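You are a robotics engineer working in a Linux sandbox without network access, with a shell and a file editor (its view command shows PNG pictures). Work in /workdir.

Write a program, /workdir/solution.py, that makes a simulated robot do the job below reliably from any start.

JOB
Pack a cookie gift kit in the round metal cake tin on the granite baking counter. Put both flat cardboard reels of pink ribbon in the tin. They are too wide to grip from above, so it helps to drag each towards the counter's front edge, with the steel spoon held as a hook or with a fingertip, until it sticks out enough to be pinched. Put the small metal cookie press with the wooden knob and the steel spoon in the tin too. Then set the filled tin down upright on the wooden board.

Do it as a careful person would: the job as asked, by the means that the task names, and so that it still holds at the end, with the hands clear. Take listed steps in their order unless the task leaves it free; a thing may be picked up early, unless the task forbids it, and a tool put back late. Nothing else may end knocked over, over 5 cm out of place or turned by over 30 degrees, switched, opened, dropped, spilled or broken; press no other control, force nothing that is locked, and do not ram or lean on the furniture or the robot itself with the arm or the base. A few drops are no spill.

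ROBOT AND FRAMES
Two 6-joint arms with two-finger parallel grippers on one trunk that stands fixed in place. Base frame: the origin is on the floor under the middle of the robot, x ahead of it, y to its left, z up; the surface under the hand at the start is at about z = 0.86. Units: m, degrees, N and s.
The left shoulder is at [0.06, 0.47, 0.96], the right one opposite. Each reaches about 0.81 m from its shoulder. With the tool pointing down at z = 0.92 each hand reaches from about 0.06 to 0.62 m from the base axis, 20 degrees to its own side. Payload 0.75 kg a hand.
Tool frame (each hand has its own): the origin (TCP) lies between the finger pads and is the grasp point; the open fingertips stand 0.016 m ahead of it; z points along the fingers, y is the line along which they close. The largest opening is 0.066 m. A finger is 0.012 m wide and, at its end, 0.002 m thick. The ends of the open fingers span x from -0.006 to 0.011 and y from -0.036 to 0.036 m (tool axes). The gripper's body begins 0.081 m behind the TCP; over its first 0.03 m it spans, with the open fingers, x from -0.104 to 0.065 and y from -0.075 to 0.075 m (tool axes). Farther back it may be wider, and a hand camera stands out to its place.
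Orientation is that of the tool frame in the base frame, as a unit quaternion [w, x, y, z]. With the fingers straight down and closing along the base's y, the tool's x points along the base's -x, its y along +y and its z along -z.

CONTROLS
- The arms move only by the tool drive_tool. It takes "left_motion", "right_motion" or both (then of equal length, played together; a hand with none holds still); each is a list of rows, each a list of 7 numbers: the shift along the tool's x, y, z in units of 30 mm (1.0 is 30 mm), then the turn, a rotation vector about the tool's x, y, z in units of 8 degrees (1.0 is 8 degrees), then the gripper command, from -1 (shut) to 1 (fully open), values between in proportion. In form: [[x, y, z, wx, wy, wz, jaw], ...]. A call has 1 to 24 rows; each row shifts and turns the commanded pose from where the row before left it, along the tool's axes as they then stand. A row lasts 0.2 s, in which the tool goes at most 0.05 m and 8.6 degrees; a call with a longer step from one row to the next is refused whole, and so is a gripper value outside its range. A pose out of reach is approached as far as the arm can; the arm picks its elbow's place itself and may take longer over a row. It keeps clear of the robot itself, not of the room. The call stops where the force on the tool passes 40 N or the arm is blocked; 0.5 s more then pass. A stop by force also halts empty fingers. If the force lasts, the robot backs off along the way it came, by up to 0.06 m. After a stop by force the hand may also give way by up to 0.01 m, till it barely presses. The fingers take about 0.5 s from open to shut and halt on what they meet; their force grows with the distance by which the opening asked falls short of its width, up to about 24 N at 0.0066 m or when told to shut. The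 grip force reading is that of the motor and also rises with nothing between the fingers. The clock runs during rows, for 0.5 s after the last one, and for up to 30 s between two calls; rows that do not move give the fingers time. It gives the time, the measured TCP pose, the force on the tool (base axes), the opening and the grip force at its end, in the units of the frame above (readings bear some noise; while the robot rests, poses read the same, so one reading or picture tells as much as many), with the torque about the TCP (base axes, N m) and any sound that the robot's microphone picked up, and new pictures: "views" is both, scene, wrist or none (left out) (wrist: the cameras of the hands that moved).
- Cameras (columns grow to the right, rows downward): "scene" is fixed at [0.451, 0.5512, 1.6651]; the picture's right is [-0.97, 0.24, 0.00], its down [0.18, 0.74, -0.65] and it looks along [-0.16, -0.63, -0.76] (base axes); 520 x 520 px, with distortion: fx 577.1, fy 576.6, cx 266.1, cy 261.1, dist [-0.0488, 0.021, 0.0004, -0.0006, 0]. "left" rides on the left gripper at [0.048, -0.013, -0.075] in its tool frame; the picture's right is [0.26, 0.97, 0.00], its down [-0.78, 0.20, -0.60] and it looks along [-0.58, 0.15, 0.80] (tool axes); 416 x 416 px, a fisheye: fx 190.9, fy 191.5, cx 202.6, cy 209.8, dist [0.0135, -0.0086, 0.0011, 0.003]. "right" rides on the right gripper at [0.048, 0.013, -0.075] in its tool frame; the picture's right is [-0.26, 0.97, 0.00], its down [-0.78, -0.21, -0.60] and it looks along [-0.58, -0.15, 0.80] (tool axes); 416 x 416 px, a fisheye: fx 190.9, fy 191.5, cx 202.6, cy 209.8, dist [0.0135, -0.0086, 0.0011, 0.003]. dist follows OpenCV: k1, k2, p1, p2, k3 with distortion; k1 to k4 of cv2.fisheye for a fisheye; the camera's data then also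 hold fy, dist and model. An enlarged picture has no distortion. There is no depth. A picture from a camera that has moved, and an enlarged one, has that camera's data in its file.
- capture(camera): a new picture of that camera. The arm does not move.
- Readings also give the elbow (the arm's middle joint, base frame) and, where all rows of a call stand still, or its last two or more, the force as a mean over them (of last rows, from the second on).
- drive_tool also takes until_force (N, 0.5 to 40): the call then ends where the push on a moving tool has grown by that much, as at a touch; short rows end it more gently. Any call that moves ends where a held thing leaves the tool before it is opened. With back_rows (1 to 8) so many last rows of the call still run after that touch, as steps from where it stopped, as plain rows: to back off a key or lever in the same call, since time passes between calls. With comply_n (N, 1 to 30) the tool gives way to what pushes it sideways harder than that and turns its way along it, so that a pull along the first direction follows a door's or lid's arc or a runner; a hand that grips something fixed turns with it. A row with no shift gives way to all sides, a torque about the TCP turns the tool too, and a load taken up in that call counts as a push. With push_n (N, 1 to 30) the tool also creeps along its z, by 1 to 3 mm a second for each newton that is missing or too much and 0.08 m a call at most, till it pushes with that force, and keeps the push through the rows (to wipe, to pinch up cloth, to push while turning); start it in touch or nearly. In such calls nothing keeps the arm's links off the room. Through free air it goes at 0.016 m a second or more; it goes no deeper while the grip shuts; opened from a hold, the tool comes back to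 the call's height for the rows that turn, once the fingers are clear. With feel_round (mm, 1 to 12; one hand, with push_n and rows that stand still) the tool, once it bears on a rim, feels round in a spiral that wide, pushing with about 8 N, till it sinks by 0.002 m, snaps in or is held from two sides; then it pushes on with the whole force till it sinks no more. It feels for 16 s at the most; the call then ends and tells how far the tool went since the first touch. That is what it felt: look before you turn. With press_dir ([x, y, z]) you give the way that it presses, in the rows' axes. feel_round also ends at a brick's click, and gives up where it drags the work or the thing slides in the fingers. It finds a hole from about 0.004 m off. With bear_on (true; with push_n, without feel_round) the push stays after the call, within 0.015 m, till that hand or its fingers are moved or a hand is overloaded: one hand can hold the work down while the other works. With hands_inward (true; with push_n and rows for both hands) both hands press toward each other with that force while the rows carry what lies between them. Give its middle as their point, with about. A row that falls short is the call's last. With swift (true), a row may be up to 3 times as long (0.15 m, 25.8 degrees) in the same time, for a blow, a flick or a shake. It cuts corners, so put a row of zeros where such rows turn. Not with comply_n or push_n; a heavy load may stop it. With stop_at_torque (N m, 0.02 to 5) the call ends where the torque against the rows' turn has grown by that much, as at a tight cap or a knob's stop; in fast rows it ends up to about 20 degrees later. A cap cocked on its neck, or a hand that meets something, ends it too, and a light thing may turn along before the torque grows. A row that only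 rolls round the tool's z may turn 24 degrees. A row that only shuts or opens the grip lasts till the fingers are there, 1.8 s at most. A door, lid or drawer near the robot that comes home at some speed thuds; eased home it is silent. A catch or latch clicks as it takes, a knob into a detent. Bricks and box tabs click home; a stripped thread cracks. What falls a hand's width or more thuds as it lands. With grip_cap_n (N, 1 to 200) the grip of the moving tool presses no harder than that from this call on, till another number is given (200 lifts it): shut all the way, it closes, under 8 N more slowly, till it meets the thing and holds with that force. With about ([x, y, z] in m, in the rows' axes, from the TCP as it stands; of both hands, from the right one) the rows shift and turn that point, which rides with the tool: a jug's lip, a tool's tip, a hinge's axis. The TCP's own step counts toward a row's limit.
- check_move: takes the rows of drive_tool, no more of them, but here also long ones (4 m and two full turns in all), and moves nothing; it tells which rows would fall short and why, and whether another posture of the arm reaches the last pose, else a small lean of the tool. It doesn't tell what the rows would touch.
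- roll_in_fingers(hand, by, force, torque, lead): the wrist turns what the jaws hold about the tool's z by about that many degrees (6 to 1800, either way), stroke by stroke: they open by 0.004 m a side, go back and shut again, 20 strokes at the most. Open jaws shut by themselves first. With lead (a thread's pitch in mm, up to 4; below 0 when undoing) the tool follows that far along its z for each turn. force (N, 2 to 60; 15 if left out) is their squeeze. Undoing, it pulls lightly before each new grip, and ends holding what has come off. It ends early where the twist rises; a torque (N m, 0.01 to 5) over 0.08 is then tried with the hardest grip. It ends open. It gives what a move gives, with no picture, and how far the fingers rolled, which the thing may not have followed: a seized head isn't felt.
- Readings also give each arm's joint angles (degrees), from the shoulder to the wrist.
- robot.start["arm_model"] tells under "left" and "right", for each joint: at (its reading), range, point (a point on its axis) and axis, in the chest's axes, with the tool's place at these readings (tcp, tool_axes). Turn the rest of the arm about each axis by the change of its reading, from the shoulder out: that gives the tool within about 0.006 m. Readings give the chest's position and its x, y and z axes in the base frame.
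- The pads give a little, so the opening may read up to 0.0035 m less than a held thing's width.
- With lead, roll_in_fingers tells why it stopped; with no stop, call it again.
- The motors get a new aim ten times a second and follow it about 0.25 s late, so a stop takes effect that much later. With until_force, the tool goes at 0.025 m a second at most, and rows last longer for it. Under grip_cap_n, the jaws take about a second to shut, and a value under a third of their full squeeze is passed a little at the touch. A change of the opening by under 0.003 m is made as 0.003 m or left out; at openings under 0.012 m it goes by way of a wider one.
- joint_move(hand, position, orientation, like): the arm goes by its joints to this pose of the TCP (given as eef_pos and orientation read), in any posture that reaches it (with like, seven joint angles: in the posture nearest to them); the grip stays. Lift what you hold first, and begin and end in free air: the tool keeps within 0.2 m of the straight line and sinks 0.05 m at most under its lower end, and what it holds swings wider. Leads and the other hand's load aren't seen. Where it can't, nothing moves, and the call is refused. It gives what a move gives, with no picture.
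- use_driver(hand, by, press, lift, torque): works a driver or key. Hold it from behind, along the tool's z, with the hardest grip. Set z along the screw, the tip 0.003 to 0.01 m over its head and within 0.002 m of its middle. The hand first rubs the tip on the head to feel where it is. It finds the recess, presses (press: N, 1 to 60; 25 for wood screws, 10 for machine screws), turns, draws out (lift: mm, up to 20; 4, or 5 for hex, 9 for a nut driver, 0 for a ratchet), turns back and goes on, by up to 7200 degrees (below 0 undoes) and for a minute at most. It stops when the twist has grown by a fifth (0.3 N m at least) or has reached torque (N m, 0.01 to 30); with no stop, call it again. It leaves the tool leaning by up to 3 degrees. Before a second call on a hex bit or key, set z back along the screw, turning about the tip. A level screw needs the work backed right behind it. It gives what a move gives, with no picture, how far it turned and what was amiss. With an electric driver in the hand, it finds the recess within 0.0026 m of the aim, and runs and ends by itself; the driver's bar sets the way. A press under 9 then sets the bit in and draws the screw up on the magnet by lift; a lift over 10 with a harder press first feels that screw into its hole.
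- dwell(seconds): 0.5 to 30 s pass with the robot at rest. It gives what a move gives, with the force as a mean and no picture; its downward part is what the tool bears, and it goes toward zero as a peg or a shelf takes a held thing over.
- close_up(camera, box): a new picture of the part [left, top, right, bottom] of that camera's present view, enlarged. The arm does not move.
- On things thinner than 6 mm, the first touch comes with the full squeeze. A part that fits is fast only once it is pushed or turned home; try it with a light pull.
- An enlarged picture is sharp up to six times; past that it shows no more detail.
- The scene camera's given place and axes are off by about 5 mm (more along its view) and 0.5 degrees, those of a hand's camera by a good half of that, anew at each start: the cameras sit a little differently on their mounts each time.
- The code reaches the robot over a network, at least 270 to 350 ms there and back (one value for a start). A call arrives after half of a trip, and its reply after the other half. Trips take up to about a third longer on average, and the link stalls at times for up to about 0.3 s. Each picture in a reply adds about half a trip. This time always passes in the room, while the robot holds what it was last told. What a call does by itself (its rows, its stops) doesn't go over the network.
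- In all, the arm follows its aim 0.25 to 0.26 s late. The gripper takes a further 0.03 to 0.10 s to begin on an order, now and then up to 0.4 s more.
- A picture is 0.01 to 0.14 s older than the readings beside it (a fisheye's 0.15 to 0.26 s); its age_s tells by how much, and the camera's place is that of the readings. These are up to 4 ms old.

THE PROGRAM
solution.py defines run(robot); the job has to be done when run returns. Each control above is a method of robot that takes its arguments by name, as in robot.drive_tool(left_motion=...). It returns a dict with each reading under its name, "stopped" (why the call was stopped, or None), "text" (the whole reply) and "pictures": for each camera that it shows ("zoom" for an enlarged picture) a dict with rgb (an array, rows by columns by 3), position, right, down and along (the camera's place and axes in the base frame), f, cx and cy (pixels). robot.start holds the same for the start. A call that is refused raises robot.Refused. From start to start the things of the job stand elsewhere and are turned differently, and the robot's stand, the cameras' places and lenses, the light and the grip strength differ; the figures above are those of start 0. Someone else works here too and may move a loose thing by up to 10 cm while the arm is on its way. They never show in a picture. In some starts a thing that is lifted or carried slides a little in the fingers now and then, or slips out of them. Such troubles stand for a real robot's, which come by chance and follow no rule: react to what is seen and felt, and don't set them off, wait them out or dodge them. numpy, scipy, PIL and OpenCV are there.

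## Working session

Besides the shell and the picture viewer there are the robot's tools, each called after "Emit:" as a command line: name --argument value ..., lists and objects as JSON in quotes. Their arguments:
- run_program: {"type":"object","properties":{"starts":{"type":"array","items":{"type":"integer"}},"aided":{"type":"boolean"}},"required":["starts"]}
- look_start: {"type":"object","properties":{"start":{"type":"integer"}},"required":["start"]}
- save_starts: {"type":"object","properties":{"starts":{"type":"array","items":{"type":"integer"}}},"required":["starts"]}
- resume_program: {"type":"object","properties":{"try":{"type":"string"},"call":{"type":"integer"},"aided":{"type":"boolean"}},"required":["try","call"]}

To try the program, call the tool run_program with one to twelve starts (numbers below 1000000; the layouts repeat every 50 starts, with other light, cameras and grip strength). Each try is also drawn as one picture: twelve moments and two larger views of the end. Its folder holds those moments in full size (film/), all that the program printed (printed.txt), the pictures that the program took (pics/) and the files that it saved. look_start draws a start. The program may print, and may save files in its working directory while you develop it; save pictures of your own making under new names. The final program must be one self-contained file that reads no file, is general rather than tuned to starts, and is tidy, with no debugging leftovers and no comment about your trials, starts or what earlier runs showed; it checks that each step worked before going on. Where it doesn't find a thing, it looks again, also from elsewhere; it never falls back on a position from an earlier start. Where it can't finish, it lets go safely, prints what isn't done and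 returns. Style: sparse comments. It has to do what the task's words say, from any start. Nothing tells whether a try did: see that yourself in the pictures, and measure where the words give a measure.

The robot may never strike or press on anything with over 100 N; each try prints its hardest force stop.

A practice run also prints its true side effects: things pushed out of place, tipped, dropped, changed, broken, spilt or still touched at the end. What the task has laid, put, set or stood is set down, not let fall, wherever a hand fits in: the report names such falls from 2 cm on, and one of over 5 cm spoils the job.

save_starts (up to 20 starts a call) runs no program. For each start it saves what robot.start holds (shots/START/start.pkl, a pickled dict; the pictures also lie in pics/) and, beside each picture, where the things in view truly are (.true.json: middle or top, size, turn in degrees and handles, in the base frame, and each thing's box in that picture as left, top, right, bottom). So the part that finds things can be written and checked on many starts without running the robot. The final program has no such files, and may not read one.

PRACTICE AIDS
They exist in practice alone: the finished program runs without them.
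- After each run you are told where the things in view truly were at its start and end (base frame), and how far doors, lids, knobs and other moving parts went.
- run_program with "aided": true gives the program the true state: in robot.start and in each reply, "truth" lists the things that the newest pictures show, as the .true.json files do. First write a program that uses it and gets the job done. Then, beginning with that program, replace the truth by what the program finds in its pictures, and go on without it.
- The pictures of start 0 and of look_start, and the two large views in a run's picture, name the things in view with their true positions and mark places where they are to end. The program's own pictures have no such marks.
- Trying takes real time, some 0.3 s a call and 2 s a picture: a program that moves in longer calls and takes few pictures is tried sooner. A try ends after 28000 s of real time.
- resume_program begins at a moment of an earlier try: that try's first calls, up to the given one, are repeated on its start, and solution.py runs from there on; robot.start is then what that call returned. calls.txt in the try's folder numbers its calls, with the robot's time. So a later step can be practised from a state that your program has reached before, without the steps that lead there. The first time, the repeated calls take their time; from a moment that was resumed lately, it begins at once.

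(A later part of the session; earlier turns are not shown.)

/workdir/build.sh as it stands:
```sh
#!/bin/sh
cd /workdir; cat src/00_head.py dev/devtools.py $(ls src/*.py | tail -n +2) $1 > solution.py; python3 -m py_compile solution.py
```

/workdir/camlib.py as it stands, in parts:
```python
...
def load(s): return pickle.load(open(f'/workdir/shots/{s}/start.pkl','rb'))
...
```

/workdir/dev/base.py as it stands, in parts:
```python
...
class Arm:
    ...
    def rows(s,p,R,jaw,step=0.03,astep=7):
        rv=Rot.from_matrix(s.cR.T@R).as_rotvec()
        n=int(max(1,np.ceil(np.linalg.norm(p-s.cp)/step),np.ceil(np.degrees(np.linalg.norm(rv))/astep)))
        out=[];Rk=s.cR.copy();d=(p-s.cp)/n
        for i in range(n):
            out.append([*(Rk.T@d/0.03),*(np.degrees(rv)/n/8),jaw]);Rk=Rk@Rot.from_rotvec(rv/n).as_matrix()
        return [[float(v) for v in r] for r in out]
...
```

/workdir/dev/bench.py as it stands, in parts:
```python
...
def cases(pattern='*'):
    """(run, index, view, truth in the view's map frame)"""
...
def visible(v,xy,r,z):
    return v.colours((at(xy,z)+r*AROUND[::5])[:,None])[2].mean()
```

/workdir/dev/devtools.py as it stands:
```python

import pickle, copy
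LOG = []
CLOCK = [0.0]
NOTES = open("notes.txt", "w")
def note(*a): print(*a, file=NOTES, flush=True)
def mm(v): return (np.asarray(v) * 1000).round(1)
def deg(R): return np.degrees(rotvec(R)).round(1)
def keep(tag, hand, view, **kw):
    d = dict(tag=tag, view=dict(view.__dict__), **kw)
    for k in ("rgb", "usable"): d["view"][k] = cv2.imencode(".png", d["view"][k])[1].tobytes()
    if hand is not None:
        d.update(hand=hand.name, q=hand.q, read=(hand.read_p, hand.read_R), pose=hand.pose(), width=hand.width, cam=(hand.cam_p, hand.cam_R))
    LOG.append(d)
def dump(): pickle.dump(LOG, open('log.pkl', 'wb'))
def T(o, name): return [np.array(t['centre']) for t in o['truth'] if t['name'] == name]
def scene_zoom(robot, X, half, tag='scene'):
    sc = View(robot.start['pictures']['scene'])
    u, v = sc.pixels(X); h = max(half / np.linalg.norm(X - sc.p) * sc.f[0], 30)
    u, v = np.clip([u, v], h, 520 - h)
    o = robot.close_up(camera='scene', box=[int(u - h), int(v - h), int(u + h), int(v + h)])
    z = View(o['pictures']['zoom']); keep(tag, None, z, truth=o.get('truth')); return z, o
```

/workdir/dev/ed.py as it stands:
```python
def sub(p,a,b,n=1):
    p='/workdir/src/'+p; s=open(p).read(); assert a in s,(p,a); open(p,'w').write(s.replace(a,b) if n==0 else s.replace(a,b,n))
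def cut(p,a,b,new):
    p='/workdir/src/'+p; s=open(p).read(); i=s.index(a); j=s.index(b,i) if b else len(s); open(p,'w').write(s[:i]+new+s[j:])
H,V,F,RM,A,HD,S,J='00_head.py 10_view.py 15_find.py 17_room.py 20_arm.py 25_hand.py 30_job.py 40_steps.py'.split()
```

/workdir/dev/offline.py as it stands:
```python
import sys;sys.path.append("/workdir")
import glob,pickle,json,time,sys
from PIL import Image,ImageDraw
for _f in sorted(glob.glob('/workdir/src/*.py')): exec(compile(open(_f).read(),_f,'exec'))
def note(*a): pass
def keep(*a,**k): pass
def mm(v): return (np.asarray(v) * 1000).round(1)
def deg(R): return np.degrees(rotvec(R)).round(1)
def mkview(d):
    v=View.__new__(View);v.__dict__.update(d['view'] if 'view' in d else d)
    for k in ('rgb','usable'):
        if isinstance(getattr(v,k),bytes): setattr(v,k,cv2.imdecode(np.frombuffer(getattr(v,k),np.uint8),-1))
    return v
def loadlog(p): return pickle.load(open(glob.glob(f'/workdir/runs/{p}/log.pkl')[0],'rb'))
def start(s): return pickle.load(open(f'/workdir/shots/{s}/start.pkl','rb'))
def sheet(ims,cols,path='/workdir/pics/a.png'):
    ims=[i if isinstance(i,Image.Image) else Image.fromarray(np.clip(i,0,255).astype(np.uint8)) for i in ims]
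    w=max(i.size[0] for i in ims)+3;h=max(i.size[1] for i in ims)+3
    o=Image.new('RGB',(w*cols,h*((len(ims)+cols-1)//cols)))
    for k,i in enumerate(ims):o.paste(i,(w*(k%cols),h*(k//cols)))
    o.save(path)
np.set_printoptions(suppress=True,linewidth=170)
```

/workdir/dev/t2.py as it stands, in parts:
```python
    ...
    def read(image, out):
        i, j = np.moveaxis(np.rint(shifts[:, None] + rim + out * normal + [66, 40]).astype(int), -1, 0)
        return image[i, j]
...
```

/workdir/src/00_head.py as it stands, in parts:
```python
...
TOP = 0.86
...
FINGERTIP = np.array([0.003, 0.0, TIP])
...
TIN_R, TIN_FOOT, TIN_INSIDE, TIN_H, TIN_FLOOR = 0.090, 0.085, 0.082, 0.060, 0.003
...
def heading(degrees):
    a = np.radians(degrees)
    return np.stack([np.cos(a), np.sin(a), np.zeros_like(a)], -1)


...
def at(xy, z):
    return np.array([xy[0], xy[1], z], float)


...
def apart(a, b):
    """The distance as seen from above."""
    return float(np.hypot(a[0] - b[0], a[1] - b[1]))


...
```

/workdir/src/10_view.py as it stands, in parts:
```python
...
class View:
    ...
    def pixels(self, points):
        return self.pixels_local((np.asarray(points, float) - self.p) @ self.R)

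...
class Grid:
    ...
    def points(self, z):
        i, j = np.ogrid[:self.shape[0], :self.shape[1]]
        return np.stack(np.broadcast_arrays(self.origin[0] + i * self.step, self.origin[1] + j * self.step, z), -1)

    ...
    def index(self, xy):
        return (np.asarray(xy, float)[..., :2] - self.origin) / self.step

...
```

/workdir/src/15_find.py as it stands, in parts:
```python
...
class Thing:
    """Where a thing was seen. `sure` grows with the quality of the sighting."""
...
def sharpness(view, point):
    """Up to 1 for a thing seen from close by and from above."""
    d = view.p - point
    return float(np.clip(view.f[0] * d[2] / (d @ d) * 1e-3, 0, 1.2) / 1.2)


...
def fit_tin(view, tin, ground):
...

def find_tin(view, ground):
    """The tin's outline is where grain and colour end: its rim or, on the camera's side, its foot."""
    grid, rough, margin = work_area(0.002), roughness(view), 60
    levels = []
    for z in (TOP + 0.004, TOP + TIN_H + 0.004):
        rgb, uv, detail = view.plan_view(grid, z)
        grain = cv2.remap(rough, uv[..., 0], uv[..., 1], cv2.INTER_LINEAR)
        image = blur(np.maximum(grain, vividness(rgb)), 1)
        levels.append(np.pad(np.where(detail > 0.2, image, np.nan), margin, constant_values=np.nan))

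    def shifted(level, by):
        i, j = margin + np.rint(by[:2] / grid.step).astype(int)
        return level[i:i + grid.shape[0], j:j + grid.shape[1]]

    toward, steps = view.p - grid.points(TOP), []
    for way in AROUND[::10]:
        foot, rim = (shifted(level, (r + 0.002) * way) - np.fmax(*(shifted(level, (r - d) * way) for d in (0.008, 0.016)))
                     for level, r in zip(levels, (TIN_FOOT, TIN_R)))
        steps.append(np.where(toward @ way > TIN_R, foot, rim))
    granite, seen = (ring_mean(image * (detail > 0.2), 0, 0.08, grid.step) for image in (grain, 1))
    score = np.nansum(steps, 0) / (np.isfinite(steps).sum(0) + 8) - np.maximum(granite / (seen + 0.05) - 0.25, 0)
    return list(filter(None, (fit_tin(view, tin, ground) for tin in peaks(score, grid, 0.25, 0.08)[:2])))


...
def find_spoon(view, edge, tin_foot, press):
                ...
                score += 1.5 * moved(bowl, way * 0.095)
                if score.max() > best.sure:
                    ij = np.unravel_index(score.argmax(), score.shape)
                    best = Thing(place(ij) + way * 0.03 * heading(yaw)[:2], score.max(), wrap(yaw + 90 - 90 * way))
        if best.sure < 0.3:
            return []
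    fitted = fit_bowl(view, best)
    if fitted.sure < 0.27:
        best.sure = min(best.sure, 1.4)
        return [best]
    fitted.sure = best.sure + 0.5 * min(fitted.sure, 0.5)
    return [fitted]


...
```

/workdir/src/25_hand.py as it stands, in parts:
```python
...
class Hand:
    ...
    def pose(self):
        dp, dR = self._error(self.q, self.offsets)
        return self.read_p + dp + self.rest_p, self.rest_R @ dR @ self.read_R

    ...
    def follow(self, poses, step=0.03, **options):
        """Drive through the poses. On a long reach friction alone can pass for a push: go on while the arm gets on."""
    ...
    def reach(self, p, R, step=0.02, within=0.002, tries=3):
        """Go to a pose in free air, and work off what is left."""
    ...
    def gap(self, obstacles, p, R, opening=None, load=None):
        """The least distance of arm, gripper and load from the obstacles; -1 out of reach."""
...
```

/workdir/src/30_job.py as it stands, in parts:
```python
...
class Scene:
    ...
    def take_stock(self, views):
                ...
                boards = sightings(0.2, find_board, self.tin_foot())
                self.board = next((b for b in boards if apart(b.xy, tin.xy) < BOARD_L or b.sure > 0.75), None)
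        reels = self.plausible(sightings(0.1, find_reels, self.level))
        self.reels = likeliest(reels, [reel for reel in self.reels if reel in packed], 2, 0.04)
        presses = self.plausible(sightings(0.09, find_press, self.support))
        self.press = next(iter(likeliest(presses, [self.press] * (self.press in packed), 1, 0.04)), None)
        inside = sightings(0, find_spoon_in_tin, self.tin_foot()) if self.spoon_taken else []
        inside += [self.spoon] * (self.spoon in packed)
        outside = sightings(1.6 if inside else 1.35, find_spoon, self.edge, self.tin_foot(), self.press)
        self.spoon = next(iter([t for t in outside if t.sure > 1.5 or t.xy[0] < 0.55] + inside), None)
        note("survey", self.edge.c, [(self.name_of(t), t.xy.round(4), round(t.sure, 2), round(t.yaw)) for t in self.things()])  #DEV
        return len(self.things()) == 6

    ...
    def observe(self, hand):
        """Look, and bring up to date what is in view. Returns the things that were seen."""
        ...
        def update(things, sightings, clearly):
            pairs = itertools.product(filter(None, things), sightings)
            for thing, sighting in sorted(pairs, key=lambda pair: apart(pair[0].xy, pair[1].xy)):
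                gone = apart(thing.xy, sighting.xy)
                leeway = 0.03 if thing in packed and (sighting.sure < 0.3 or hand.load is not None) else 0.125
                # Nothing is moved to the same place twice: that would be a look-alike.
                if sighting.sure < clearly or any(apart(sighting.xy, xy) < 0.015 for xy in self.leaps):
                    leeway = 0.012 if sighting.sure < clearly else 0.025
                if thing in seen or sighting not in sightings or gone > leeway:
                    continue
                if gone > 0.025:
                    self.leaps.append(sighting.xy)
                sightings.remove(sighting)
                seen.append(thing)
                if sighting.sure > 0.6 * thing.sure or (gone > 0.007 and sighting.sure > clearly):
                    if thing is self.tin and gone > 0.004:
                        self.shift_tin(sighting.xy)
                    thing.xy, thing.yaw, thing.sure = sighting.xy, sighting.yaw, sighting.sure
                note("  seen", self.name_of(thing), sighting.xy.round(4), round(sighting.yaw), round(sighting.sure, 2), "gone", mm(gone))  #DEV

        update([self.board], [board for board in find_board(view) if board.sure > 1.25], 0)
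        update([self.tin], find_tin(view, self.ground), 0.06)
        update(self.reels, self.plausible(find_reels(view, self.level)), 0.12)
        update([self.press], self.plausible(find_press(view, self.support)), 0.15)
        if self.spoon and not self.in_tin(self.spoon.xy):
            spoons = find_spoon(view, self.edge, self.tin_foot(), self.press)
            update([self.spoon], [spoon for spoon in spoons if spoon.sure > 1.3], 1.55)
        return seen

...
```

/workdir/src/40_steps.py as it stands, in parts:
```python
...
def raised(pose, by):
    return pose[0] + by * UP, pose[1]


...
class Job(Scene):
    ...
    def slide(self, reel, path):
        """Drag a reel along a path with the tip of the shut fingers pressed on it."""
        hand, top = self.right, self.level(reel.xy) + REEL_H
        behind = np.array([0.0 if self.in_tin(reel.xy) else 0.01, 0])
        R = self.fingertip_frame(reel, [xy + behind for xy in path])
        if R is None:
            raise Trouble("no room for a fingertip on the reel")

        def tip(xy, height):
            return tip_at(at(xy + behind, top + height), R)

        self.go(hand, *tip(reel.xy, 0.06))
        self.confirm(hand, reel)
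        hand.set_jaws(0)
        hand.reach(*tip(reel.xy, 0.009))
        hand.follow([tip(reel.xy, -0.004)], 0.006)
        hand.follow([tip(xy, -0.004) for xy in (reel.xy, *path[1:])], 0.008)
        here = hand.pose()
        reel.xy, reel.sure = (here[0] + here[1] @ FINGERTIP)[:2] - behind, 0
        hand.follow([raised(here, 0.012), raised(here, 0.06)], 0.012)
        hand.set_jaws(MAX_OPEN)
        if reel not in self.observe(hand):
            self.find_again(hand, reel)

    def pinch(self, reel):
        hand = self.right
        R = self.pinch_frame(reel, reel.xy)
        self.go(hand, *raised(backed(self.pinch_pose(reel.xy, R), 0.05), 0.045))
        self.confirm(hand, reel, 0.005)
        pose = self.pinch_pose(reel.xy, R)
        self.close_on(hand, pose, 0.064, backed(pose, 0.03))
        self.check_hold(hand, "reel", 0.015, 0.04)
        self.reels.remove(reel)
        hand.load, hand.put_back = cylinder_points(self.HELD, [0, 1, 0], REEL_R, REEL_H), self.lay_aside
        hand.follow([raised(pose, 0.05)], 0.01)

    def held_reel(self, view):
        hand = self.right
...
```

View /workdir/pics/a.png

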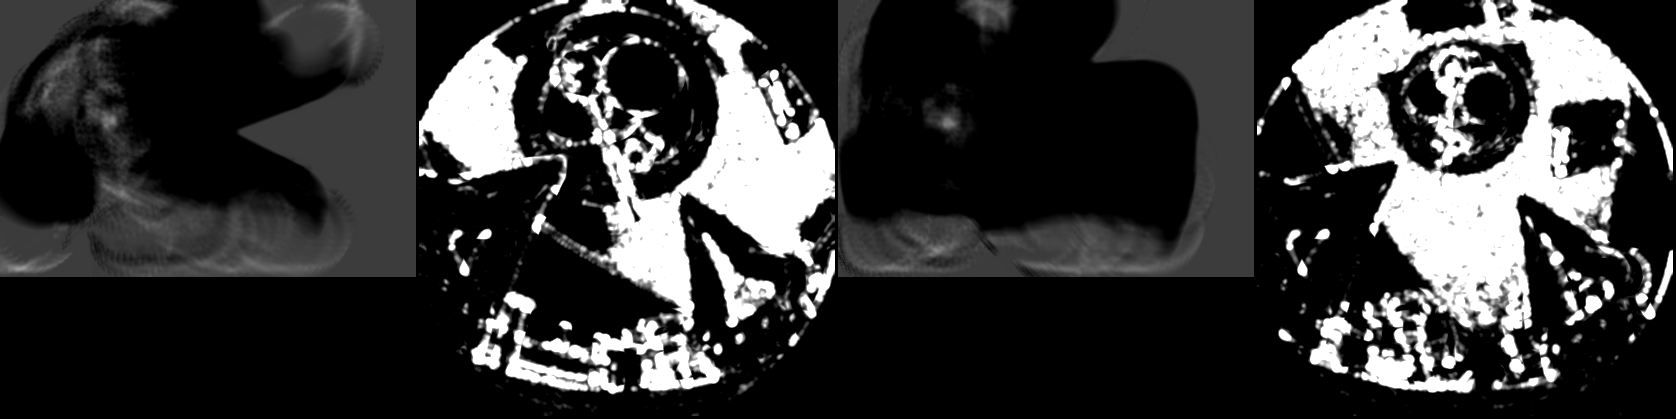

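```bash
cd /workdir && cat > /tmp/e.py <<'E'
exec(open('/workdir/dev/ed.py').read())
sub(F,'def find_tin(view, ground):','def find_tin(view, ground, expected=None):')
sub(F,'''    return list(filter(None, (fit_tin(view''','''    if expected:
        score += 0.1 * (np.linalg.norm(grid.points(0)[..., :2] - expected.xy, axis=-1) < 0.025)
    return list(filter(None, (fit_tin(view''')
sub(S,'find_tin(view, self.ground), 0.06','find_tin(view, self.ground, self.tin), 0.06')
sub(F,'''        best.sure = min(best.sure, 1.4)
        return [best]
    fitted.sure = best.sure + 0.5 * min(fitted.sure, 0.5)
    return [fitted]
''','''        return [Thing(best.xy, min(best.sure - 1, 0.4), best.yaw)]
    return [Thing(fitted.xy, best.sure - 1 + 0.5 * min(fitted.sure, 0.5), fitted.yaw)]
''')
sub(S,'1.6 if inside else 1.35','0.6 if inside else 0.35')
sub(S,'t.sure > 1.5 or t.xy[0] < 0.55','t.sure > 0.5 or t.xy[0] < 0.55')
sub(S,'spoon.sure > 1.3], 1.55','spoon.sure > 0.3], 0.55')
E
python3 /tmp/e.py; cat > dev/bt2.py <<'E'
exec(open('/workdir/dev/bench.py').read())
rng=np.random.default_rng(0); rows=[]
for run,k,v,T in cases(sys.argv[1]):
    tin=T.get('tin',[None])[0]
    if not tin or tin['tilt']>1 or tin['z']>0.905 or not v.located: continue
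    ground=(lambda xy: TOP+0.012*(tin['z']>0.896 and apart(xy,tin['xy'])<0.05))
    vis=visible(v,tin['xy'],TIN_R,TOP+TIN_H)
    if vis<0.4 or sharpness(v,at(tin['xy'],0.92))<0.3: continue
    def good(f): return max([t.sure for t in f if apart(t.xy,tin['xy'])<0.012],default=0)
    wrong=Thing(tin['xy']+rng.uniform(0.03,0.1)*heading(rng.uniform(0,360))[:2])
    a=find_tin(v,ground,Thing(tin['xy'])); b=find_tin(v,ground,wrong)
    rows.append((run,k,good(a),good(b),max([t.sure for t in b if apart(t.xy,wrong.xy)<0.02 and apart(t.xy,tin['xy'])>0.012],default=0),max([t.sure for t in a if 0.012<apart(t.xy,tin['xy'])<0.04],default=0)))
print(len(rows),'hint right',sum(r[2]>0 for r in rows),'hint wrong',sum(r[3]>0 for r in rows),'false at wrong',[(r[0],r[1],round(r[4],3)) for r in rows if r[4]],'off',[(r[0],r[1],round(r[5],3)) for r in rows if r[5]])
E
(OMP_NUM_THREADS=1 python3 dev/bt2.py '019*' & OMP_NUM_THREADS=1 python3 dev/bt2.py '018*'; wait)
```

```text
148 hint right 144 hint wrong 141 false at wrong [] off []
164 hint right 160 hint wrong 153 false at wrong [] off []
```

```bash
cd /workdir && cat > dev/mv.py <<'E'
exec(open('/workdir/dev/offline.py').read())
import re
for f in sorted(glob.glob(f'/workdir/runs/{sys.argv[1]}/log.pkl')):
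    run=f.split('/')[-2]; L=pickle.load(open(f,'rb')); notes=open(f'/workdir/runs/{run}/notes.txt').read().split('\n')
    ev=[(i,l) for i,l in enumerate(notes) if l.startswith(('MOVED','TROUBLE'))]
    out=[]
    for i,l in ev:
        prev=[x for x in notes[max(0,i-8):i] if 'seen' in x and 'gone' in x and float(x.split()[-1])>7]
        out.append(l[:48]+(' <'+';'.join(x.split()[1]+' '+x.split()[-1] for x in prev)+'>' if prev else ''))
    big=[x.split()[1]+' '+x.split()[-1] for x in notes if x.startswith('  seen') and float(x.split()[-1])>28]
    if out or big: print(run,out,'leaps',big)
E
python3 dev/mv.py '01[3-9]*' | cut -c1-420
```

```text
013_start10 ['TROUBLE the right arm stopped: fell short'] leaps []
013_start7 ['MOVED the press has moved <press 158.3>', 'TROUBLE no room for a fingertip on the reel', 'MOVED the press has moved <press 157.3>', 'TROUBLE no room for a fingertip on the reel <press 157.3>', 'MOVED the press has moved <press 157.9>', 'TROUBLE no room for a fingertip on the reel <press 157.9>', 'MOVED the press has moved <press 158.3>', 'TROUBLE no room for a fingertip on the reel <press 158.3>', 'MOVED
014_start15 ['MOVED the reel has moved <reel 106.4;reel 10.1>', 'TROUBLE the board does not show under the tin <tin 10.3>'] leaps ['reel 106.4']
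016_start13 ['TROUBLE the right arm stopped: fell short'] leaps ['spoon 76.1', 'reel 101.9']
016_start16 ['TROUBLE the reel is not to be seen', 'MOVED the spoon has moved <reel 13.5;spoon 12.1>', 'TROUBLE the right hand has lost its load', 'TROUBLE the spoon does not show in the tin'] leaps ['reel 31.0']
016_start17 ['MOVED the spoon has moved <spoon 59.0>', 'TROUBLE the spoon does not show in the tin <press 100.2>'] leaps ['spoon 71.0', 'spoon 59.0', 'press 99.8', 'press 100.2']
016_start18 [] leaps ['press 97.3']
016_start19 ['MOVED the reel has moved <reel 13.6>'] leaps []
017_start20 ['MOVED the press has moved <press 78.9>', 'MOVED the spoon has moved <spoon 18.0>'] leaps ['press 78.9']
017_start22 [] leaps ['reel 29.8']
017_start24 [] leaps ['press 81.7']
017_start26 ['MOVED the spoon has moved <spoon 18.8>', 'MOVED the spoon has moved <spoon 20.8>', 'MOVED the spoon has moved <spoon 17.0>', 'MOVED the spoon has moved <spoon 17.0;spoon 21.0>', 'MOVED the spoon has moved <spoon 21.0;spoon 16.9>', 'TROUBLE the board does not show under the tin <reel 11.6;press 20.8>'] leaps ['reel 104.9', 'press 100.2']
017_start27 ['TROUBLE the reel is not to be seen'] leaps []
018_start30 [] leaps ['press 90.2']
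018_start31 [] leaps ['reel 40.0', 'press 78.8', 'press 76.0']
018_start32 ['MOVED the reel has moved <reel 28.3>', 'TROUBLE the spoon is not in the fingers'] leaps ['reel 28.3', 'press 88.8']
019_start35 [] leaps ['press 93.5', 'press 96.7']
019_start36 ['MOVED the spoon has moved <spoon 15.4>'] leaps ['reel 87.5', 'press 93.7']
019_start38 ['TROUBLE the spoon is not in the fingers', 'TROUBLE the tin is not to be seen'] leaps []
```

```bash
cd /workdir && cat > dev/mv2.py <<'E'
exec(open('/workdir/dev/offline.py').read())
for f in sorted(glob.glob(f'/workdir/runs/{sys.argv[1]}/log.pkl')):
    run=f.split('/')[-2]; L=pickle.load(open(f,'rb')); k=0; step=''
    for x in open(f'/workdir/runs/{run}/notes.txt'):
        w=x.split()
        if x.startswith('====='): step=x[6:-1]
        if len(w)>2 and w[1]=='look': k=int(w[2])
        if x.startswith('  seen') and float(w[-1])>24:
            xy=[float(a) for a in x[x.index('[')+1:x.index(']')].split()]
            T=[t['centre'] for t in L[k].get('truth') or [] if w[1] in t['name'] and 'centre' in t]
            print(run,k,step,'|',w[1],xy,'sure',w[-3],'gone',w[-1],'truth',T, 'OK' if any(apart(t,xy)<0.028 for t in T) else 'FALSE')
E
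python3 dev/mv2.py '01[7-9]*' | cut -c1-220
```

```text
017_start20 27 the press in the tin | press [0.492, -0.0101] sure 0.18 gone 78.9 truth [[0.501, -0.019, 0.88]] OK
017_start22 16 both reels in the tin | reel [0.4771, -0.117] sure 0.52 gone 29.8 truth [[0.479, -0.107, 0.874], [0.238, -0.166, 0.871]] OK
017_start24 40 the tin on the board | press [0.4648, 0.0197] sure 0.5 gone 81.7 truth [[0.406, -0.039, 0.883]] FALSE
017_start26 14 both reels in the tin | reel [0.3582, -0.1053] sure 0.18 gone 104.9 truth [[0.35, -0.104, 0.871], [0.542, -0.076, 0.874]] OK
017_start26 46 the tin on the board | press [0.4072, -0.0274] sure 0.3 gone 100.2 truth [[0.333, -0.104, 0.883]] FALSE
018_start24 24 the press in the tin | reel [0.5043, -0.1987] sure 0.56 gone 26.8 truth [[0.497, -0.193, 0.874], [0.459, -0.121, 0.874]] OK
018_start30 39 the tin on the board | press [0.369, 0.0212] sure 0.45 gone 90.2 truth [[0.289, -0.033, 0.883]] FALSE
018_start31 16 both reels in the tin | reel [0.4814, -0.1266] sure 0.58 gone 40.0 truth [[0.485, -0.128, 0.874], [0.236, -0.237, 0.871]] OK
018_start31 39 the tin on the board | press [0.3209, 0.0117] sure 0.31 gone 78.8 truth [[0.283, -0.06, 0.883]] FALSE
018_start31 42 the tin on the board | press [0.4044, 0.1045] sure 0.32 gone 76.0 truth [[0.409, 0.101, 0.895]] OK
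018_start32 13 both reels in the tin | reel [0.3382, -0.1704] sure 0.59 gone 28.3 truth [[0.497, -0.123, 0.874], [0.326, -0.175, 0.871]] OK
018_start32 45 the tin on the board | press [0.3634, 0.0328] sure 0.33 gone 88.8 truth [[0.283, -0.026, 0.883]] FALSE
019_start35 41 the tin on the board | press [0.3446, 0.0633] sure 0.32 gone 93.5 truth [[0.289, -0.018, 0.883]] FALSE
019_start35 44 the tin on the board | press [0.4078, 0.1726] sure 0.34 gone 96.7 truth [[0.412, 0.157, 0.895]] OK
019_start36 8 both reels in the tin | reel [0.2767, -0.0377] sure 0.3 gone 87.5 truth [[0.277, -0.044, 0.871], [0.323, -0.123, 0.871]] OK
019_start36 40 the tin on the board | press [0.3621, 0.0548] sure 0.31 gone 93.7 truth [[0.293, -0.012, 0.883]] FALSE
```

```bash
cd /workdir && cat > dev/t1.py <<'E'
exec(open('/workdir/dev/offline.py').read())
ims=[]
for run,k,xy in (('018_start30',39,(0.369,0.0212)),('019_start35',41,(0.3446,0.0633)),('017_start24',40,(0.4648,0.0197)),('018_start31',39,(0.3209,0.0117))):
    v=mkview(loadlog(run)[k]); im=v.rgb.copy(); u=v.pixels(at(xy,TOP+0.065)); cv2.circle(im,tuple(int(a) for a in u),25,(0,255,0),1); ims.append(im)
sheet(ims,4)
E
python3 dev/t1.py
```

```text
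(no output)
```

View /workdir/pics/a.png

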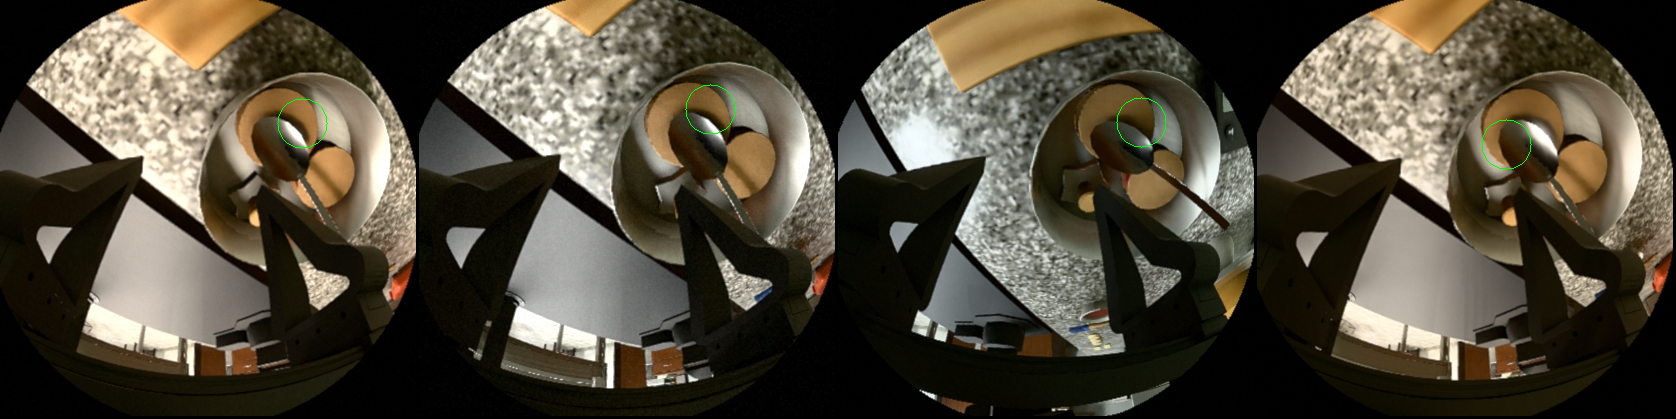

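```bash
cd /workdir && cat > /tmp/e.py <<'E'
exec(open('/workdir/dev/ed.py').read())
sub(S,'''                leeway = 0.03 if thing in packed and (sighting.sure < 0.3 or hand.load is not None) else 0.125
''','''                doubtful = sighting.sure < max(0.3, 1.5 * thing.sure) or hand.load is not None
                leeway = 0.03 if thing in packed and doubtful else 0.125
''')
cut(J,'''        hand.reach(*tip(reel.xy, 0.009))''','''        here = hand.pose()''','''        start = reel.xy
        hand.reach(*tip(start, 0.009))
        hand.follow([tip(start, -0.004)], 0.006)
        if reel in self.observe(hand) and apart(reel.xy, start) < 0.012:
            hand.follow([tip(xy + start - reel.xy, -0.004) for xy in (reel.xy, *path[1:])], 0.008)
        else: note("NOT UNDER THE FINGERTIP")  #DEV
''')
sub(J,'''        hand.follow([raised(pose, 0.05)], 0.01)

    def held_reel''','''        ways = [(pose[0] + [inward, 0, 0.05], R) for inward in (0.06, 0.04, 0.02, 0)]
        obstacles = self.obstacles()
        inward = next((way for way in ways if hand.gap(obstacles, *way, load=hand.load) > 0.015), ways[-1])
        hand.follow([raised(pose, 0.045), inward], 0.012)

    def held_reel''')
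E
python3 /tmp/e.py; ./build.sh; sed -n '/def slide(/,/def held_reel/p' src/40_steps.py
```

```text
    def slide(self, reel, path):
        """Drag a reel along a path with the tip of the shut fingers pressed on it."""
        hand, top = self.right, self.level(reel.xy) + REEL_H
        behind = np.array([0.0 if self.in_tin(reel.xy) else 0.01, 0])
        R = self.fingertip_frame(reel, [xy + behind for xy in path])
        if R is None:
            raise Trouble("no room for a fingertip on the reel")

        def tip(xy, height):
            return tip_at(at(xy + behind, top + height), R)

        self.go(hand, *tip(reel.xy, 0.06))
        self.confirm(hand, reel)
        hand.set_jaws(0)
        start = reel.xy
        hand.reach(*tip(start, 0.009))
        hand.follow([tip(start, -0.004)], 0.006)
        if reel in self.observe(hand) and apart(reel.xy, start) < 0.012:
            hand.follow([tip(xy + start - reel.xy, -0.004) for xy in (reel.xy, *path[1:])], 0.008)
        else: note("NOT UNDER THE FINGERTIP")  #DEV
        here = hand.pose()
        reel.xy, reel.sure = (here[0] + here[1] @ FINGERTIP)[:2] - behind, 0
        hand.follow([raised(here, 0.012), raised(here, 0.06)], 0.012)
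        hand.set_jaws(MAX_OPEN)
        if reel not in self.observe(hand):
            self.find_again(hand, reel)

    def pinch(self, reel):
        hand = self.right
        R = self.pinch_frame(reel, reel.xy)
        self.go(hand, *raised(backed(self.pinch_pose(reel.xy, R), 0.05), 0.045))
        self.confirm(hand, reel, 0.005)
        pose = self.pinch_pose(reel.xy, R)
        self.close_on(hand, pose, 0.064, backed(pose, 0.03))
        self.check_hold(hand, "reel", 0.015, 0.04)
        self.reels.remove(reel)
        hand.load, hand.put_back = cylinder_points(self.HELD, [0, 1, 0], REEL_R, REEL_H), self.lay_aside
        ways = [(pose[0] + [inward, 0, 0.05], R) for inward in (0.06, 0.04, 0.02, 0)]
        obstacles = self.obstacles()
        inward = next((way for way in ways if hand.gap(obstacles, *way, load=hand.load) > 0.015), ways[-1])
        hand.follow([raised(pose, 0.045), inward], 0.012)

    def held_reel(self, view):
```

Emit:
run_program --starts '[0,1,2,3,9,11]' --aided true

```text
start 0: the program ran to its end; ended at 515 s after 242 calls; force stops 0; side effects: none; picture: runs/020_start0/film.png
truly, at the start (base frame, m): ribbon reel middle [0.353, -0.025, 0.871], turned 112.0 degrees; round cake tin middle [0.516, -0.17, 0.89], turned -97.0 degrees; ribbon reel middle [0.334, -0.157, 0.871], turned -60.0 degrees; star cookie press middle [0.443, 0.02, 0.88], turned 90.0 degrees; table spoon middle [0.35, 0.07, 0.863], turned -180.0 degrees; wooden spice board middle [0.5, 0.16, 0.866], turned -180.0 degrees; dish of apricot glaze middle [0.42, -0.37, 0.873], turned 90.0 degrees; stand mixer bowl middle [0.54, 0.331, 0.954], turned -90.0 degrees; stand mixer tilt head middle [0.597, 0.35, 1.15], turned to -0.0 degrees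 (shut 0.0, open 55.0)
truly, at the end (base frame, m): ribbon reel middle [0.451, 0.17, 0.886], turned -168.0 degrees; round cake tin middle [0.479, 0.147, 0.902], turned -69.0 degrees; ribbon reel middle [0.52, 0.164, 0.886], turned 12.0 degrees; star cookie press middle [0.473, 0.112, 0.895], turned 96.0 degrees; table spoon middle [0.494, 0.162, 0.918], turned 179.0 degrees; wooden spice board middle [0.5, 0.16, 0.866], turned -180.0 degrees; dish of apricot glaze middle [0.42, -0.37, 0.873], turned 90.0 degrees
truly, parts that move: stand mixer tilt head turns from 0 (shut) to 55 (open) degrees: -0 at the start, -0 to -0 on the way, -0 at the end; baking counter first drawer slides from 0 (shut) to 380 (open) mm: 0 at the start, 0 to 0 on the way, 0 at the end; stand mixer speed dial turns from 0 (shut) to 120 (open) degrees: 0 at the start, 0 to 0 on the way, 0 at the end; kitchen scale tare button slides from 0 (shut) to 2 (open) mm: -0 at the start, -0 to -0 on the way, -0 at the end; stand mixer whisk turns from 0 (shut) to 360 (open) degrees: 0 at the start, 0 to 0 on the way, 0 at the end; icing turntable plate turns from 0 (shut) to 360 (open) degrees: 0 at the start, 0 to 0 on the way, 0 at the end; baking counter second drawer slides from 0 (shut) to 380 (open) mm: 0 at the start, 0 to 0 on the way, 0 at the end
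Done.

start 1: the program ran to its end; ended at 476 s after 213 calls; force stops 0; side effects: none; picture: runs/020_start1/film.png
truly, at the start (base frame, m): ribbon reel middle [0.282, -0.033, 0.871], turned 61.0 degrees; round cake tin middle [0.48, -0.08, 0.89], turned 90.0 degrees; ribbon reel middle [0.271, -0.209, 0.871], turned -168.0 degrees; star cookie press middle [0.446, 0.069, 0.88], turned -173.0 degrees; table spoon middle [0.3, 0.12, 0.863], turned 180.0 degrees; wooden spice board middle [0.45, 0.21, 0.866], turned -180.0 degrees; dish of apricot glaze middle [0.37, -0.32, 0.873], turned 90.0 degrees; stand mixer bowl middle [0.49, 0.38, 0.954], turned -90.0 degrees; stand mixer whisk middle [0.49, 0.4, 0.947], turned to 0.0 degrees (shut 0.0, open 360.0); stand mixer tilt head middle [0.548, 0.4, 1.15], turned to -0.0 degrees (shut 0.0, open 55.0); baking counter second drawer middle [0.408, -0.21, 0.716], slid to 0.0 (shut 0.0, open 0.38); pastry brush middle [0.37, -0.45, 0.866], turned 180.0 degrees; plain layer gateau middle [0.65, -0.28, 0.978], turned 90.0 degrees; stand mixer speed dial middle [0.64, 0.344, 1.01], turned to 0.0 degrees (shut 0.0, open 120.0); icing turntable plate middle [0.65, -0.28, 0.946], turned to 0.0 degrees (shut 0.0, open 360.0)
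truly, at the end (base frame, m): ribbon reel middle [0.399, 0.203, 0.886], turned -140.0 degrees; round cake tin middle [0.441, 0.189, 0.902], turned 170.0 degrees; ribbon reel middle [0.471, 0.213, 0.886], turned -68.0 degrees; star cookie press middle [0.409, 0.2, 0.917], turned -105.0 degrees; table spoon middle [0.465, 0.18, 0.91], turned -149.0 degrees; wooden spice board middle [0.45, 0.21, 0.866], turned -180.0 degrees; dish of apricot glaze middle [0.37, -0.32, 0.873], turned 90.0 degrees; pastry brush middle [0.37, -0.45, 0.866], turned 180.0 degrees; stand mixer bowl middle [0.49, 0.38, 0.954], turned -90.0 degrees; cookie dough round middle [0.322, -0.569, 0.867], turned -88.0 degrees; stand mixer whisk middle [0.49, 0.4, 0.947], turned to 0.0 degrees (shut 0.0, open 360.0)
truly, parts that move: stand mixer whisk turns from 0 (shut) to 360 (open) degrees: 0 at the start, 0 to 0 on the way, 0 at the end; stand mixer tilt head turns from 0 (shut) to 55 (open) degrees: -0 at the start, -0 to -0 on the way, -0 at the end; baking counter second drawer slides from 0 (shut) to 380 (open) mm: 0 at the start, 0 to 0 on the way, 0 at the end; stand mixer speed dial turns from 0 (shut) to 120 (open) degrees: 0 at the start, 0 to 0 on the way, 0 at the end; icing turntable plate turns from 0 (shut) to 360 (open) degrees: 0 at the start, 0 to 0 on the way, 0 at the end; baking counter first drawer slides from 0 (shut) to 380 (open) mm: 0 at the start, 0 to 0 on the way, 0 at the end; kitchen scale tare button slides from 0 (shut) to 2 (open) mm: -0 at the start, -0 to -0 on the way, -0 at the end; tart shell iron lid turns from 0 (shut) to 100 (open) degrees: -0 at the start, -0 to -0 on the way, -0 at the end
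the press is not to be seen
Done.

start 2: the program ran to its end; ended at 494 s after 240 calls; force stops 0; side effects: none; picture: runs/020_start2/film.png
truly, at the start (base frame, m): ribbon reel middle [0.347, -0.082, 0.871], turned 128.0 degrees; round cake tin middle [0.53, -0.13, 0.89], turned 90.0 degrees; ribbon reel middle [0.31, -0.257, 0.871], turned 142.0 degrees; star cookie press middle [0.458, 0.023, 0.88], turned 167.0 degrees; table spoon middle [0.314, 0.133, 0.863], turned 112.0 degrees; wooden spice board middle [0.5, 0.16, 0.866], turned -180.0 degrees; dish of apricot glaze middle [0.42, -0.37, 0.873], turned 90.0 degrees; stand mixer bowl middle [0.54, 0.331, 0.954], turned -90.0 degrees; stand mixer whisk middle [0.54, 0.35, 0.947], turned to 0.0 degrees (shut 0.0, open 360.0); pastry brush middle [0.42, -0.5, 0.866], turned -180.0 degrees; stand mixer tilt head middle [0.597, 0.35, 1.15], turned to -0.0 degrees (shut 0.0, open 55.0); baking counter second drawer middle [0.458, -0.26, 0.716], slid to 0.0 (shut 0.0, open 0.38); plain layer gateau middle [0.7, -0.33, 0.978], turned 90.0 degrees; kitchen scale tare button middle [0.654, -0.025, 0.879], slid to -0.0 (shut 0.0, open 0.002); icing turntable plate middle [0.7, -0.33, 0.946], turned to 0.0 degrees (shut 0.0, open 360.0)
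truly, at the end (base frame, m): ribbon reel middle [0.457, 0.173, 0.886], turned -164.0 degrees; round cake tin middle [0.484, 0.144, 0.902], turned 117.0 degrees; ribbon reel middle [0.52, 0.131, 0.886], turned -173.0 degrees; star cookie press middle [0.46, 0.11, 0.895], turned -175.0 degrees; table spoon middle [0.525, 0.173, 0.923], turned 177.0 degrees; wooden spice board middle [0.5, 0.16, 0.866], turned -180.0 degrees; dish of apricot glaze middle [0.42, -0.37, 0.873], turned 90.0 degrees
truly, parts that move: stand mixer whisk turns from 0 (shut) to 360 (open) degrees: 0 at the start, 0 to 0 on the way, 0 at the end; stand mixer tilt head turns from 0 (shut) to 55 (open) degrees: -0 at the start, -0 to -0 on the way, -0 at the end; baking counter second drawer slides from 0 (shut) to 380 (open) mm: 0 at the start, 0 to 0 on the way, 0 at the end; kitchen scale tare button slides from 0 (shut) to 2 (open) mm: -0 at the start, -0 to -0 on the way, -0 at the end; icing turntable plate turns from 0 (shut) to 360 (open) degrees: 0 at the start, 0 to 0 on the way, 0 at the end; baking counter first drawer slides from 0 (shut) to 380 (open) mm: 0 at the start, 0 to 0 on the way, 0 at the end; stand mixer speed dial turns from 0 (shut) to 120 (open) degrees: 0 at the start, 0 to 0 on the way, 0 at the end; tart shell iron lid turns from 0 (shut) to 100 (open) degrees: -0 at the start, -0 to -0 on the way, -0 at the end
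Done.

start 3: the program ran to its end; ended at 443 s after 205 calls; force stops 0; side effects: none; picture: runs/020_start3/film.png
truly, at the start (base frame, m): ribbon reel middle [0.301, -0.07, 0.871], turned 59.0 degrees; round cake tin middle [0.48, -0.18, 0.89], turned 90.0 degrees; ribbon reel middle [0.262, -0.304, 0.871], turned 62.0 degrees; star cookie press middle [0.393, -0.03, 0.88], turned 90.0 degrees; table spoon middle [0.3, 0.02, 0.863], turned 180.0 degrees; wooden spice board middle [0.45, 0.11, 0.866], turned -180.0 degrees; dish of apricot glaze middle [0.37, -0.42, 0.873], turned 90.0 degrees; stand mixer bowl middle [0.49, 0.28, 0.954], turned -90.0 degrees; stand mixer tilt head middle [0.548, 0.3, 1.15], turned to -0.0 degrees (shut 0.0, open 55.0); plain layer gateau middle [0.65, -0.38, 0.978], turned 90.0 degrees; pastry brush middle [0.37, -0.55, 0.866], turned 180.0 degrees; icing turntable plate middle [0.65, -0.38, 0.946], turned to 0.0 degrees (shut 0.0, open 360.0); kitchen scale tare button middle [0.604, -0.075, 0.879], slid to -0.0 (shut 0.0, open 0.002); baking counter second drawer middle [0.408, -0.31, 0.716], slid to 0.0 (shut 0.0, open 0.38); stand mixer speed dial middle [0.64, 0.244, 1.01], turned to 0.0 degrees (shut 0.0, open 120.0); icing turntable middle [0.65, -0.38, 0.9], turned -90.0 degrees
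truly, at the end (base frame, m): ribbon reel middle [0.405, 0.121, 0.886], turned 160.0 degrees; round cake tin middle [0.426, 0.088, 0.902], turned 147.0 degrees; ribbon reel middle [0.47, 0.089, 0.886], turned 140.0 degrees; star cookie press middle [0.427, 0.042, 0.895], turned 114.0 degrees; table spoon middle [0.409, 0.073, 0.92], turned 19.0 degrees; wooden spice board middle [0.45, 0.11, 0.866], turned -180.0 degrees; dish of apricot glaze middle [0.37, -0.42, 0.873], turned 90.0 degrees; stand mixer whisk middle [0.49, 0.3, 0.947], turned to 0.0 degrees (shut 0.0, open 360.0); stand mixer bowl middle [0.49, 0.28, 0.954], turned -90.0 degrees; stand mixer tilt head middle [0.548, 0.3, 1.15], turned to -0.0 degrees (shut 0.0, open 55.0)
truly, parts that move: stand mixer tilt head turns from 0 (shut) to 55 (open) degrees: -0 at the start, -0 to -0 on the way, -0 at the end; icing turntable plate turns from 0 (shut) to 360 (open) degrees: 0 at the start, 0 to 0 on the way, 0 at the end; kitchen scale tare button slides from 0 (shut) to 2 (open) mm: -0 at the start, -0 to -0 on the way, -0 at the end; baking counter second drawer slides from 0 (shut) to 380 (open) mm: 0 at the start, 0 to 0 on the way, 0 at the end; stand mixer speed dial turns from 0 (shut) to 120 (open) degrees: 0 at the start, 0 to 0 on the way, 0 at the end; stand mixer whisk turns from 0 (shut) to 360 (open) degrees: 0 at the start, 0 to 0 on the way, 0 at the end; baking counter first drawer slides from 0 (shut) to 380 (open) mm: 0 at the start, 0 to 0 on the way, 0 at the end
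Done.

start 9: the program ran to its end; ended at 428 s after 197 calls; force stops 0; side effects: none; picture: runs/020_start9/film.png
truly, at the start (base frame, m): ribbon reel middle [0.284, -0.092, 0.871], turned -3.0 degrees; round cake tin middle [0.443, -0.176, 0.89], turned -90.0 degrees; ribbon reel middle [0.259, -0.248, 0.871], turned 51.0 degrees; star cookie press middle [0.393, 0.02, 0.88], turned 90.0 degrees; table spoon middle [0.28, 0.182, 0.863], turned 94.0 degrees; wooden spice board middle [0.45, 0.16, 0.866], turned -180.0 degrees; dish of apricot glaze middle [0.37, -0.37, 0.873], turned 90.0 degrees; stand mixer bowl middle [0.49, 0.33, 0.954], turned -90.0 degrees; stand mixer whisk middle [0.49, 0.35, 0.947], turned to 0.0 degrees (shut 0.0, open 360.0); kitchen scale tare button middle [0.604, -0.025, 0.879], slid to -0.0 (shut 0.0, open 0.002); plain layer gateau middle [0.65, -0.33, 0.978], turned 90.0 degrees; stand mixer tilt head middle [0.548, 0.35, 1.15], turned to -0.0 degrees (shut 0.0, open 55.0); icing turntable plate middle [0.65, -0.33, 0.946], turned to 0.0 degrees (shut 0.0, open 360.0); baking counter second drawer middle [0.408, -0.26, 0.716], slid to 0.0 (shut 0.0, open 0.38); pastry brush middle [0.37, -0.5, 0.866], turned 180.0 degrees; icing turntable middle [0.65, -0.33, 0.9], turned -90.0 degrees
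truly, at the end (base frame, m): ribbon reel middle [0.402, 0.179, 0.886], turned 102.0 degrees; round cake tin middle [0.431, 0.145, 0.902], turned -29.0 degrees; ribbon reel middle [0.471, 0.157, 0.886], turned 141.0 degrees; star cookie press middle [0.406, 0.109, 0.895], turned -92.0 degrees; table spoon middle [0.461, 0.154, 0.921], turned 167.0 degrees; wooden spice board middle [0.45, 0.16, 0.866], turned -180.0 degrees; dish of apricot glaze middle [0.37, -0.37, 0.873], turned 90.0 degrees; pastry brush middle [0.37, -0.5, 0.866], turned 180.0 degrees; stand mixer bowl middle [0.49, 0.33, 0.954], turned -90.0 degrees; stand mixer whisk middle [0.49, 0.35, 0.947], turned to 0.0 degrees (shut 0.0, open 360.0)
truly, parts that move: stand mixer whisk turns from 0 (shut) to 360 (open) degrees: 0 at the start, 0 to 0 on the way, 0 at the end; kitchen scale tare button slides from 0 (shut) to 2 (open) mm: -0 at the start, -0 to -0 on the way, -0 at the end; stand mixer tilt head turns from 0 (shut) to 55 (open) degrees: -0 at the start, -0 to -0 on the way, -0 at the end; icing turntable plate turns from 0 (shut) to 360 (open) degrees: 0 at the start, 0 to 0 on the way, 0 at the end; baking counter second drawer slides from 0 (shut) to 380 (open) mm: 0 at the start, 0 to 0 on the way, 0 at the end; stand mixer speed dial turns from 0 (shut) to 120 (open) degrees: 0 at the start, 0 to 0 on the way, 0 at the end; baking counter first drawer slides from 0 (shut) to 380 (open) mm: 0 at the start, 0 to 0 on the way, 0 at the end; tart shell iron lid turns from 0 (shut) to 100 (open) degrees: -0 at the start, -0 to -0 on the way, -0 at the end
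Done.

start 11: the program ran to its end; ended at 452 s after 222 calls; force stops 0; side effects: none; picture: runs/020_start11/film.png
truly, at the start (base frame, m): ribbon reel middle [0.288, -0.164, 0.871], turned 13.0 degrees; round cake tin middle [0.48, -0.18, 0.89], turned 90.0 degrees; ribbon reel middle [0.307, -0.276, 0.871], turned -48.0 degrees; star cookie press middle [0.393, -0.03, 0.88], turned 90.0 degrees; table spoon middle [0.3, 0.02, 0.863], turned -180.0 degrees; wooden spice board middle [0.45, 0.11, 0.866], turned -180.0 degrees; dish of apricot glaze middle [0.37, -0.42, 0.873], turned 90.0 degrees; stand mixer bowl middle [0.49, 0.281, 0.954], turned -90.0 degrees; stand mixer whisk middle [0.49, 0.3, 0.947], turned to 0.0 degrees (shut 0.0, open 360.0); stand mixer tilt head middle [0.547, 0.3, 1.15], turned to -0.0 degrees (shut 0.0, open 55.0); kitchen scale tare button middle [0.604, -0.075, 0.879], slid to -0.0 (shut 0.0, open 0.002); stand mixer speed dial middle [0.64, 0.244, 1.01], turned to 0.0 degrees (shut 0.0, open 120.0); stand mixer middle [0.537, 0.3, 0.977], turned -90.0 degrees; pastry brush middle [0.37, -0.55, 0.866], turned -180.0 degrees; plain layer gateau middle [0.65, -0.38, 0.978], turned 90.0 degrees
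truly, at the end (base frame, m): ribbon reel middle [0.466, 0.097, 0.886], turned 102.0 degrees; round cake tin middle [0.422, 0.097, 0.902], turned 149.0 degrees; ribbon reel middle [0.401, 0.131, 0.886], turned 49.0 degrees; star cookie press middle [0.399, 0.054, 0.895], turned 116.0 degrees; table spoon middle [0.445, 0.085, 0.921], turned 141.0 degrees; wooden spice board middle [0.45, 0.11, 0.866], turned -180.0 degrees; dish of apricot glaze middle [0.37, -0.42, 0.873], turned 90.0 degrees; stand mixer whisk middle [0.49, 0.3, 0.947], turned to 0.0 degrees (shut 0.0, open 360.0); stand mixer bowl middle [0.49, 0.281, 0.954], turned -90.0 degrees; stand mixer tilt head middle [0.547, 0.3, 1.15], turned to -0.0 degrees (shut 0.0, open 55.0); pastry brush middle [0.37, -0.55, 0.866], turned -180.0 degrees
truly, parts that move: stand mixer whisk turns from 0 (shut) to 360 (open) degrees: 0 at the start, 0 to 0 on the way, 0 at the end; stand mixer tilt head turns from 0 (shut) to 55 (open) degrees: -0 at the start, -0 to -0 on the way, -0 at the end; kitchen scale tare button slides from 0 (shut) to 2 (open) mm: -0 at the start, -0 to -0 on the way, -0 at the end; stand mixer speed dial turns from 0 (shut) to 120 (open) degrees: 0 at the start, 0 to 0 on the way, 0 at the end; baking counter first drawer slides from 0 (shut) to 380 (open) mm: 0 at the start, 0 to 0 on the way, 0 at the end; icing turntable plate turns from 0 (shut) to 360 (open) degrees: 0 at the start, 0 to 0 on the way, 0 at the end; baking counter second drawer slides from 0 (shut) to 380 (open) mm: 0 at the start, 0 to 0 on the way, 0 at the end
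Done.
```

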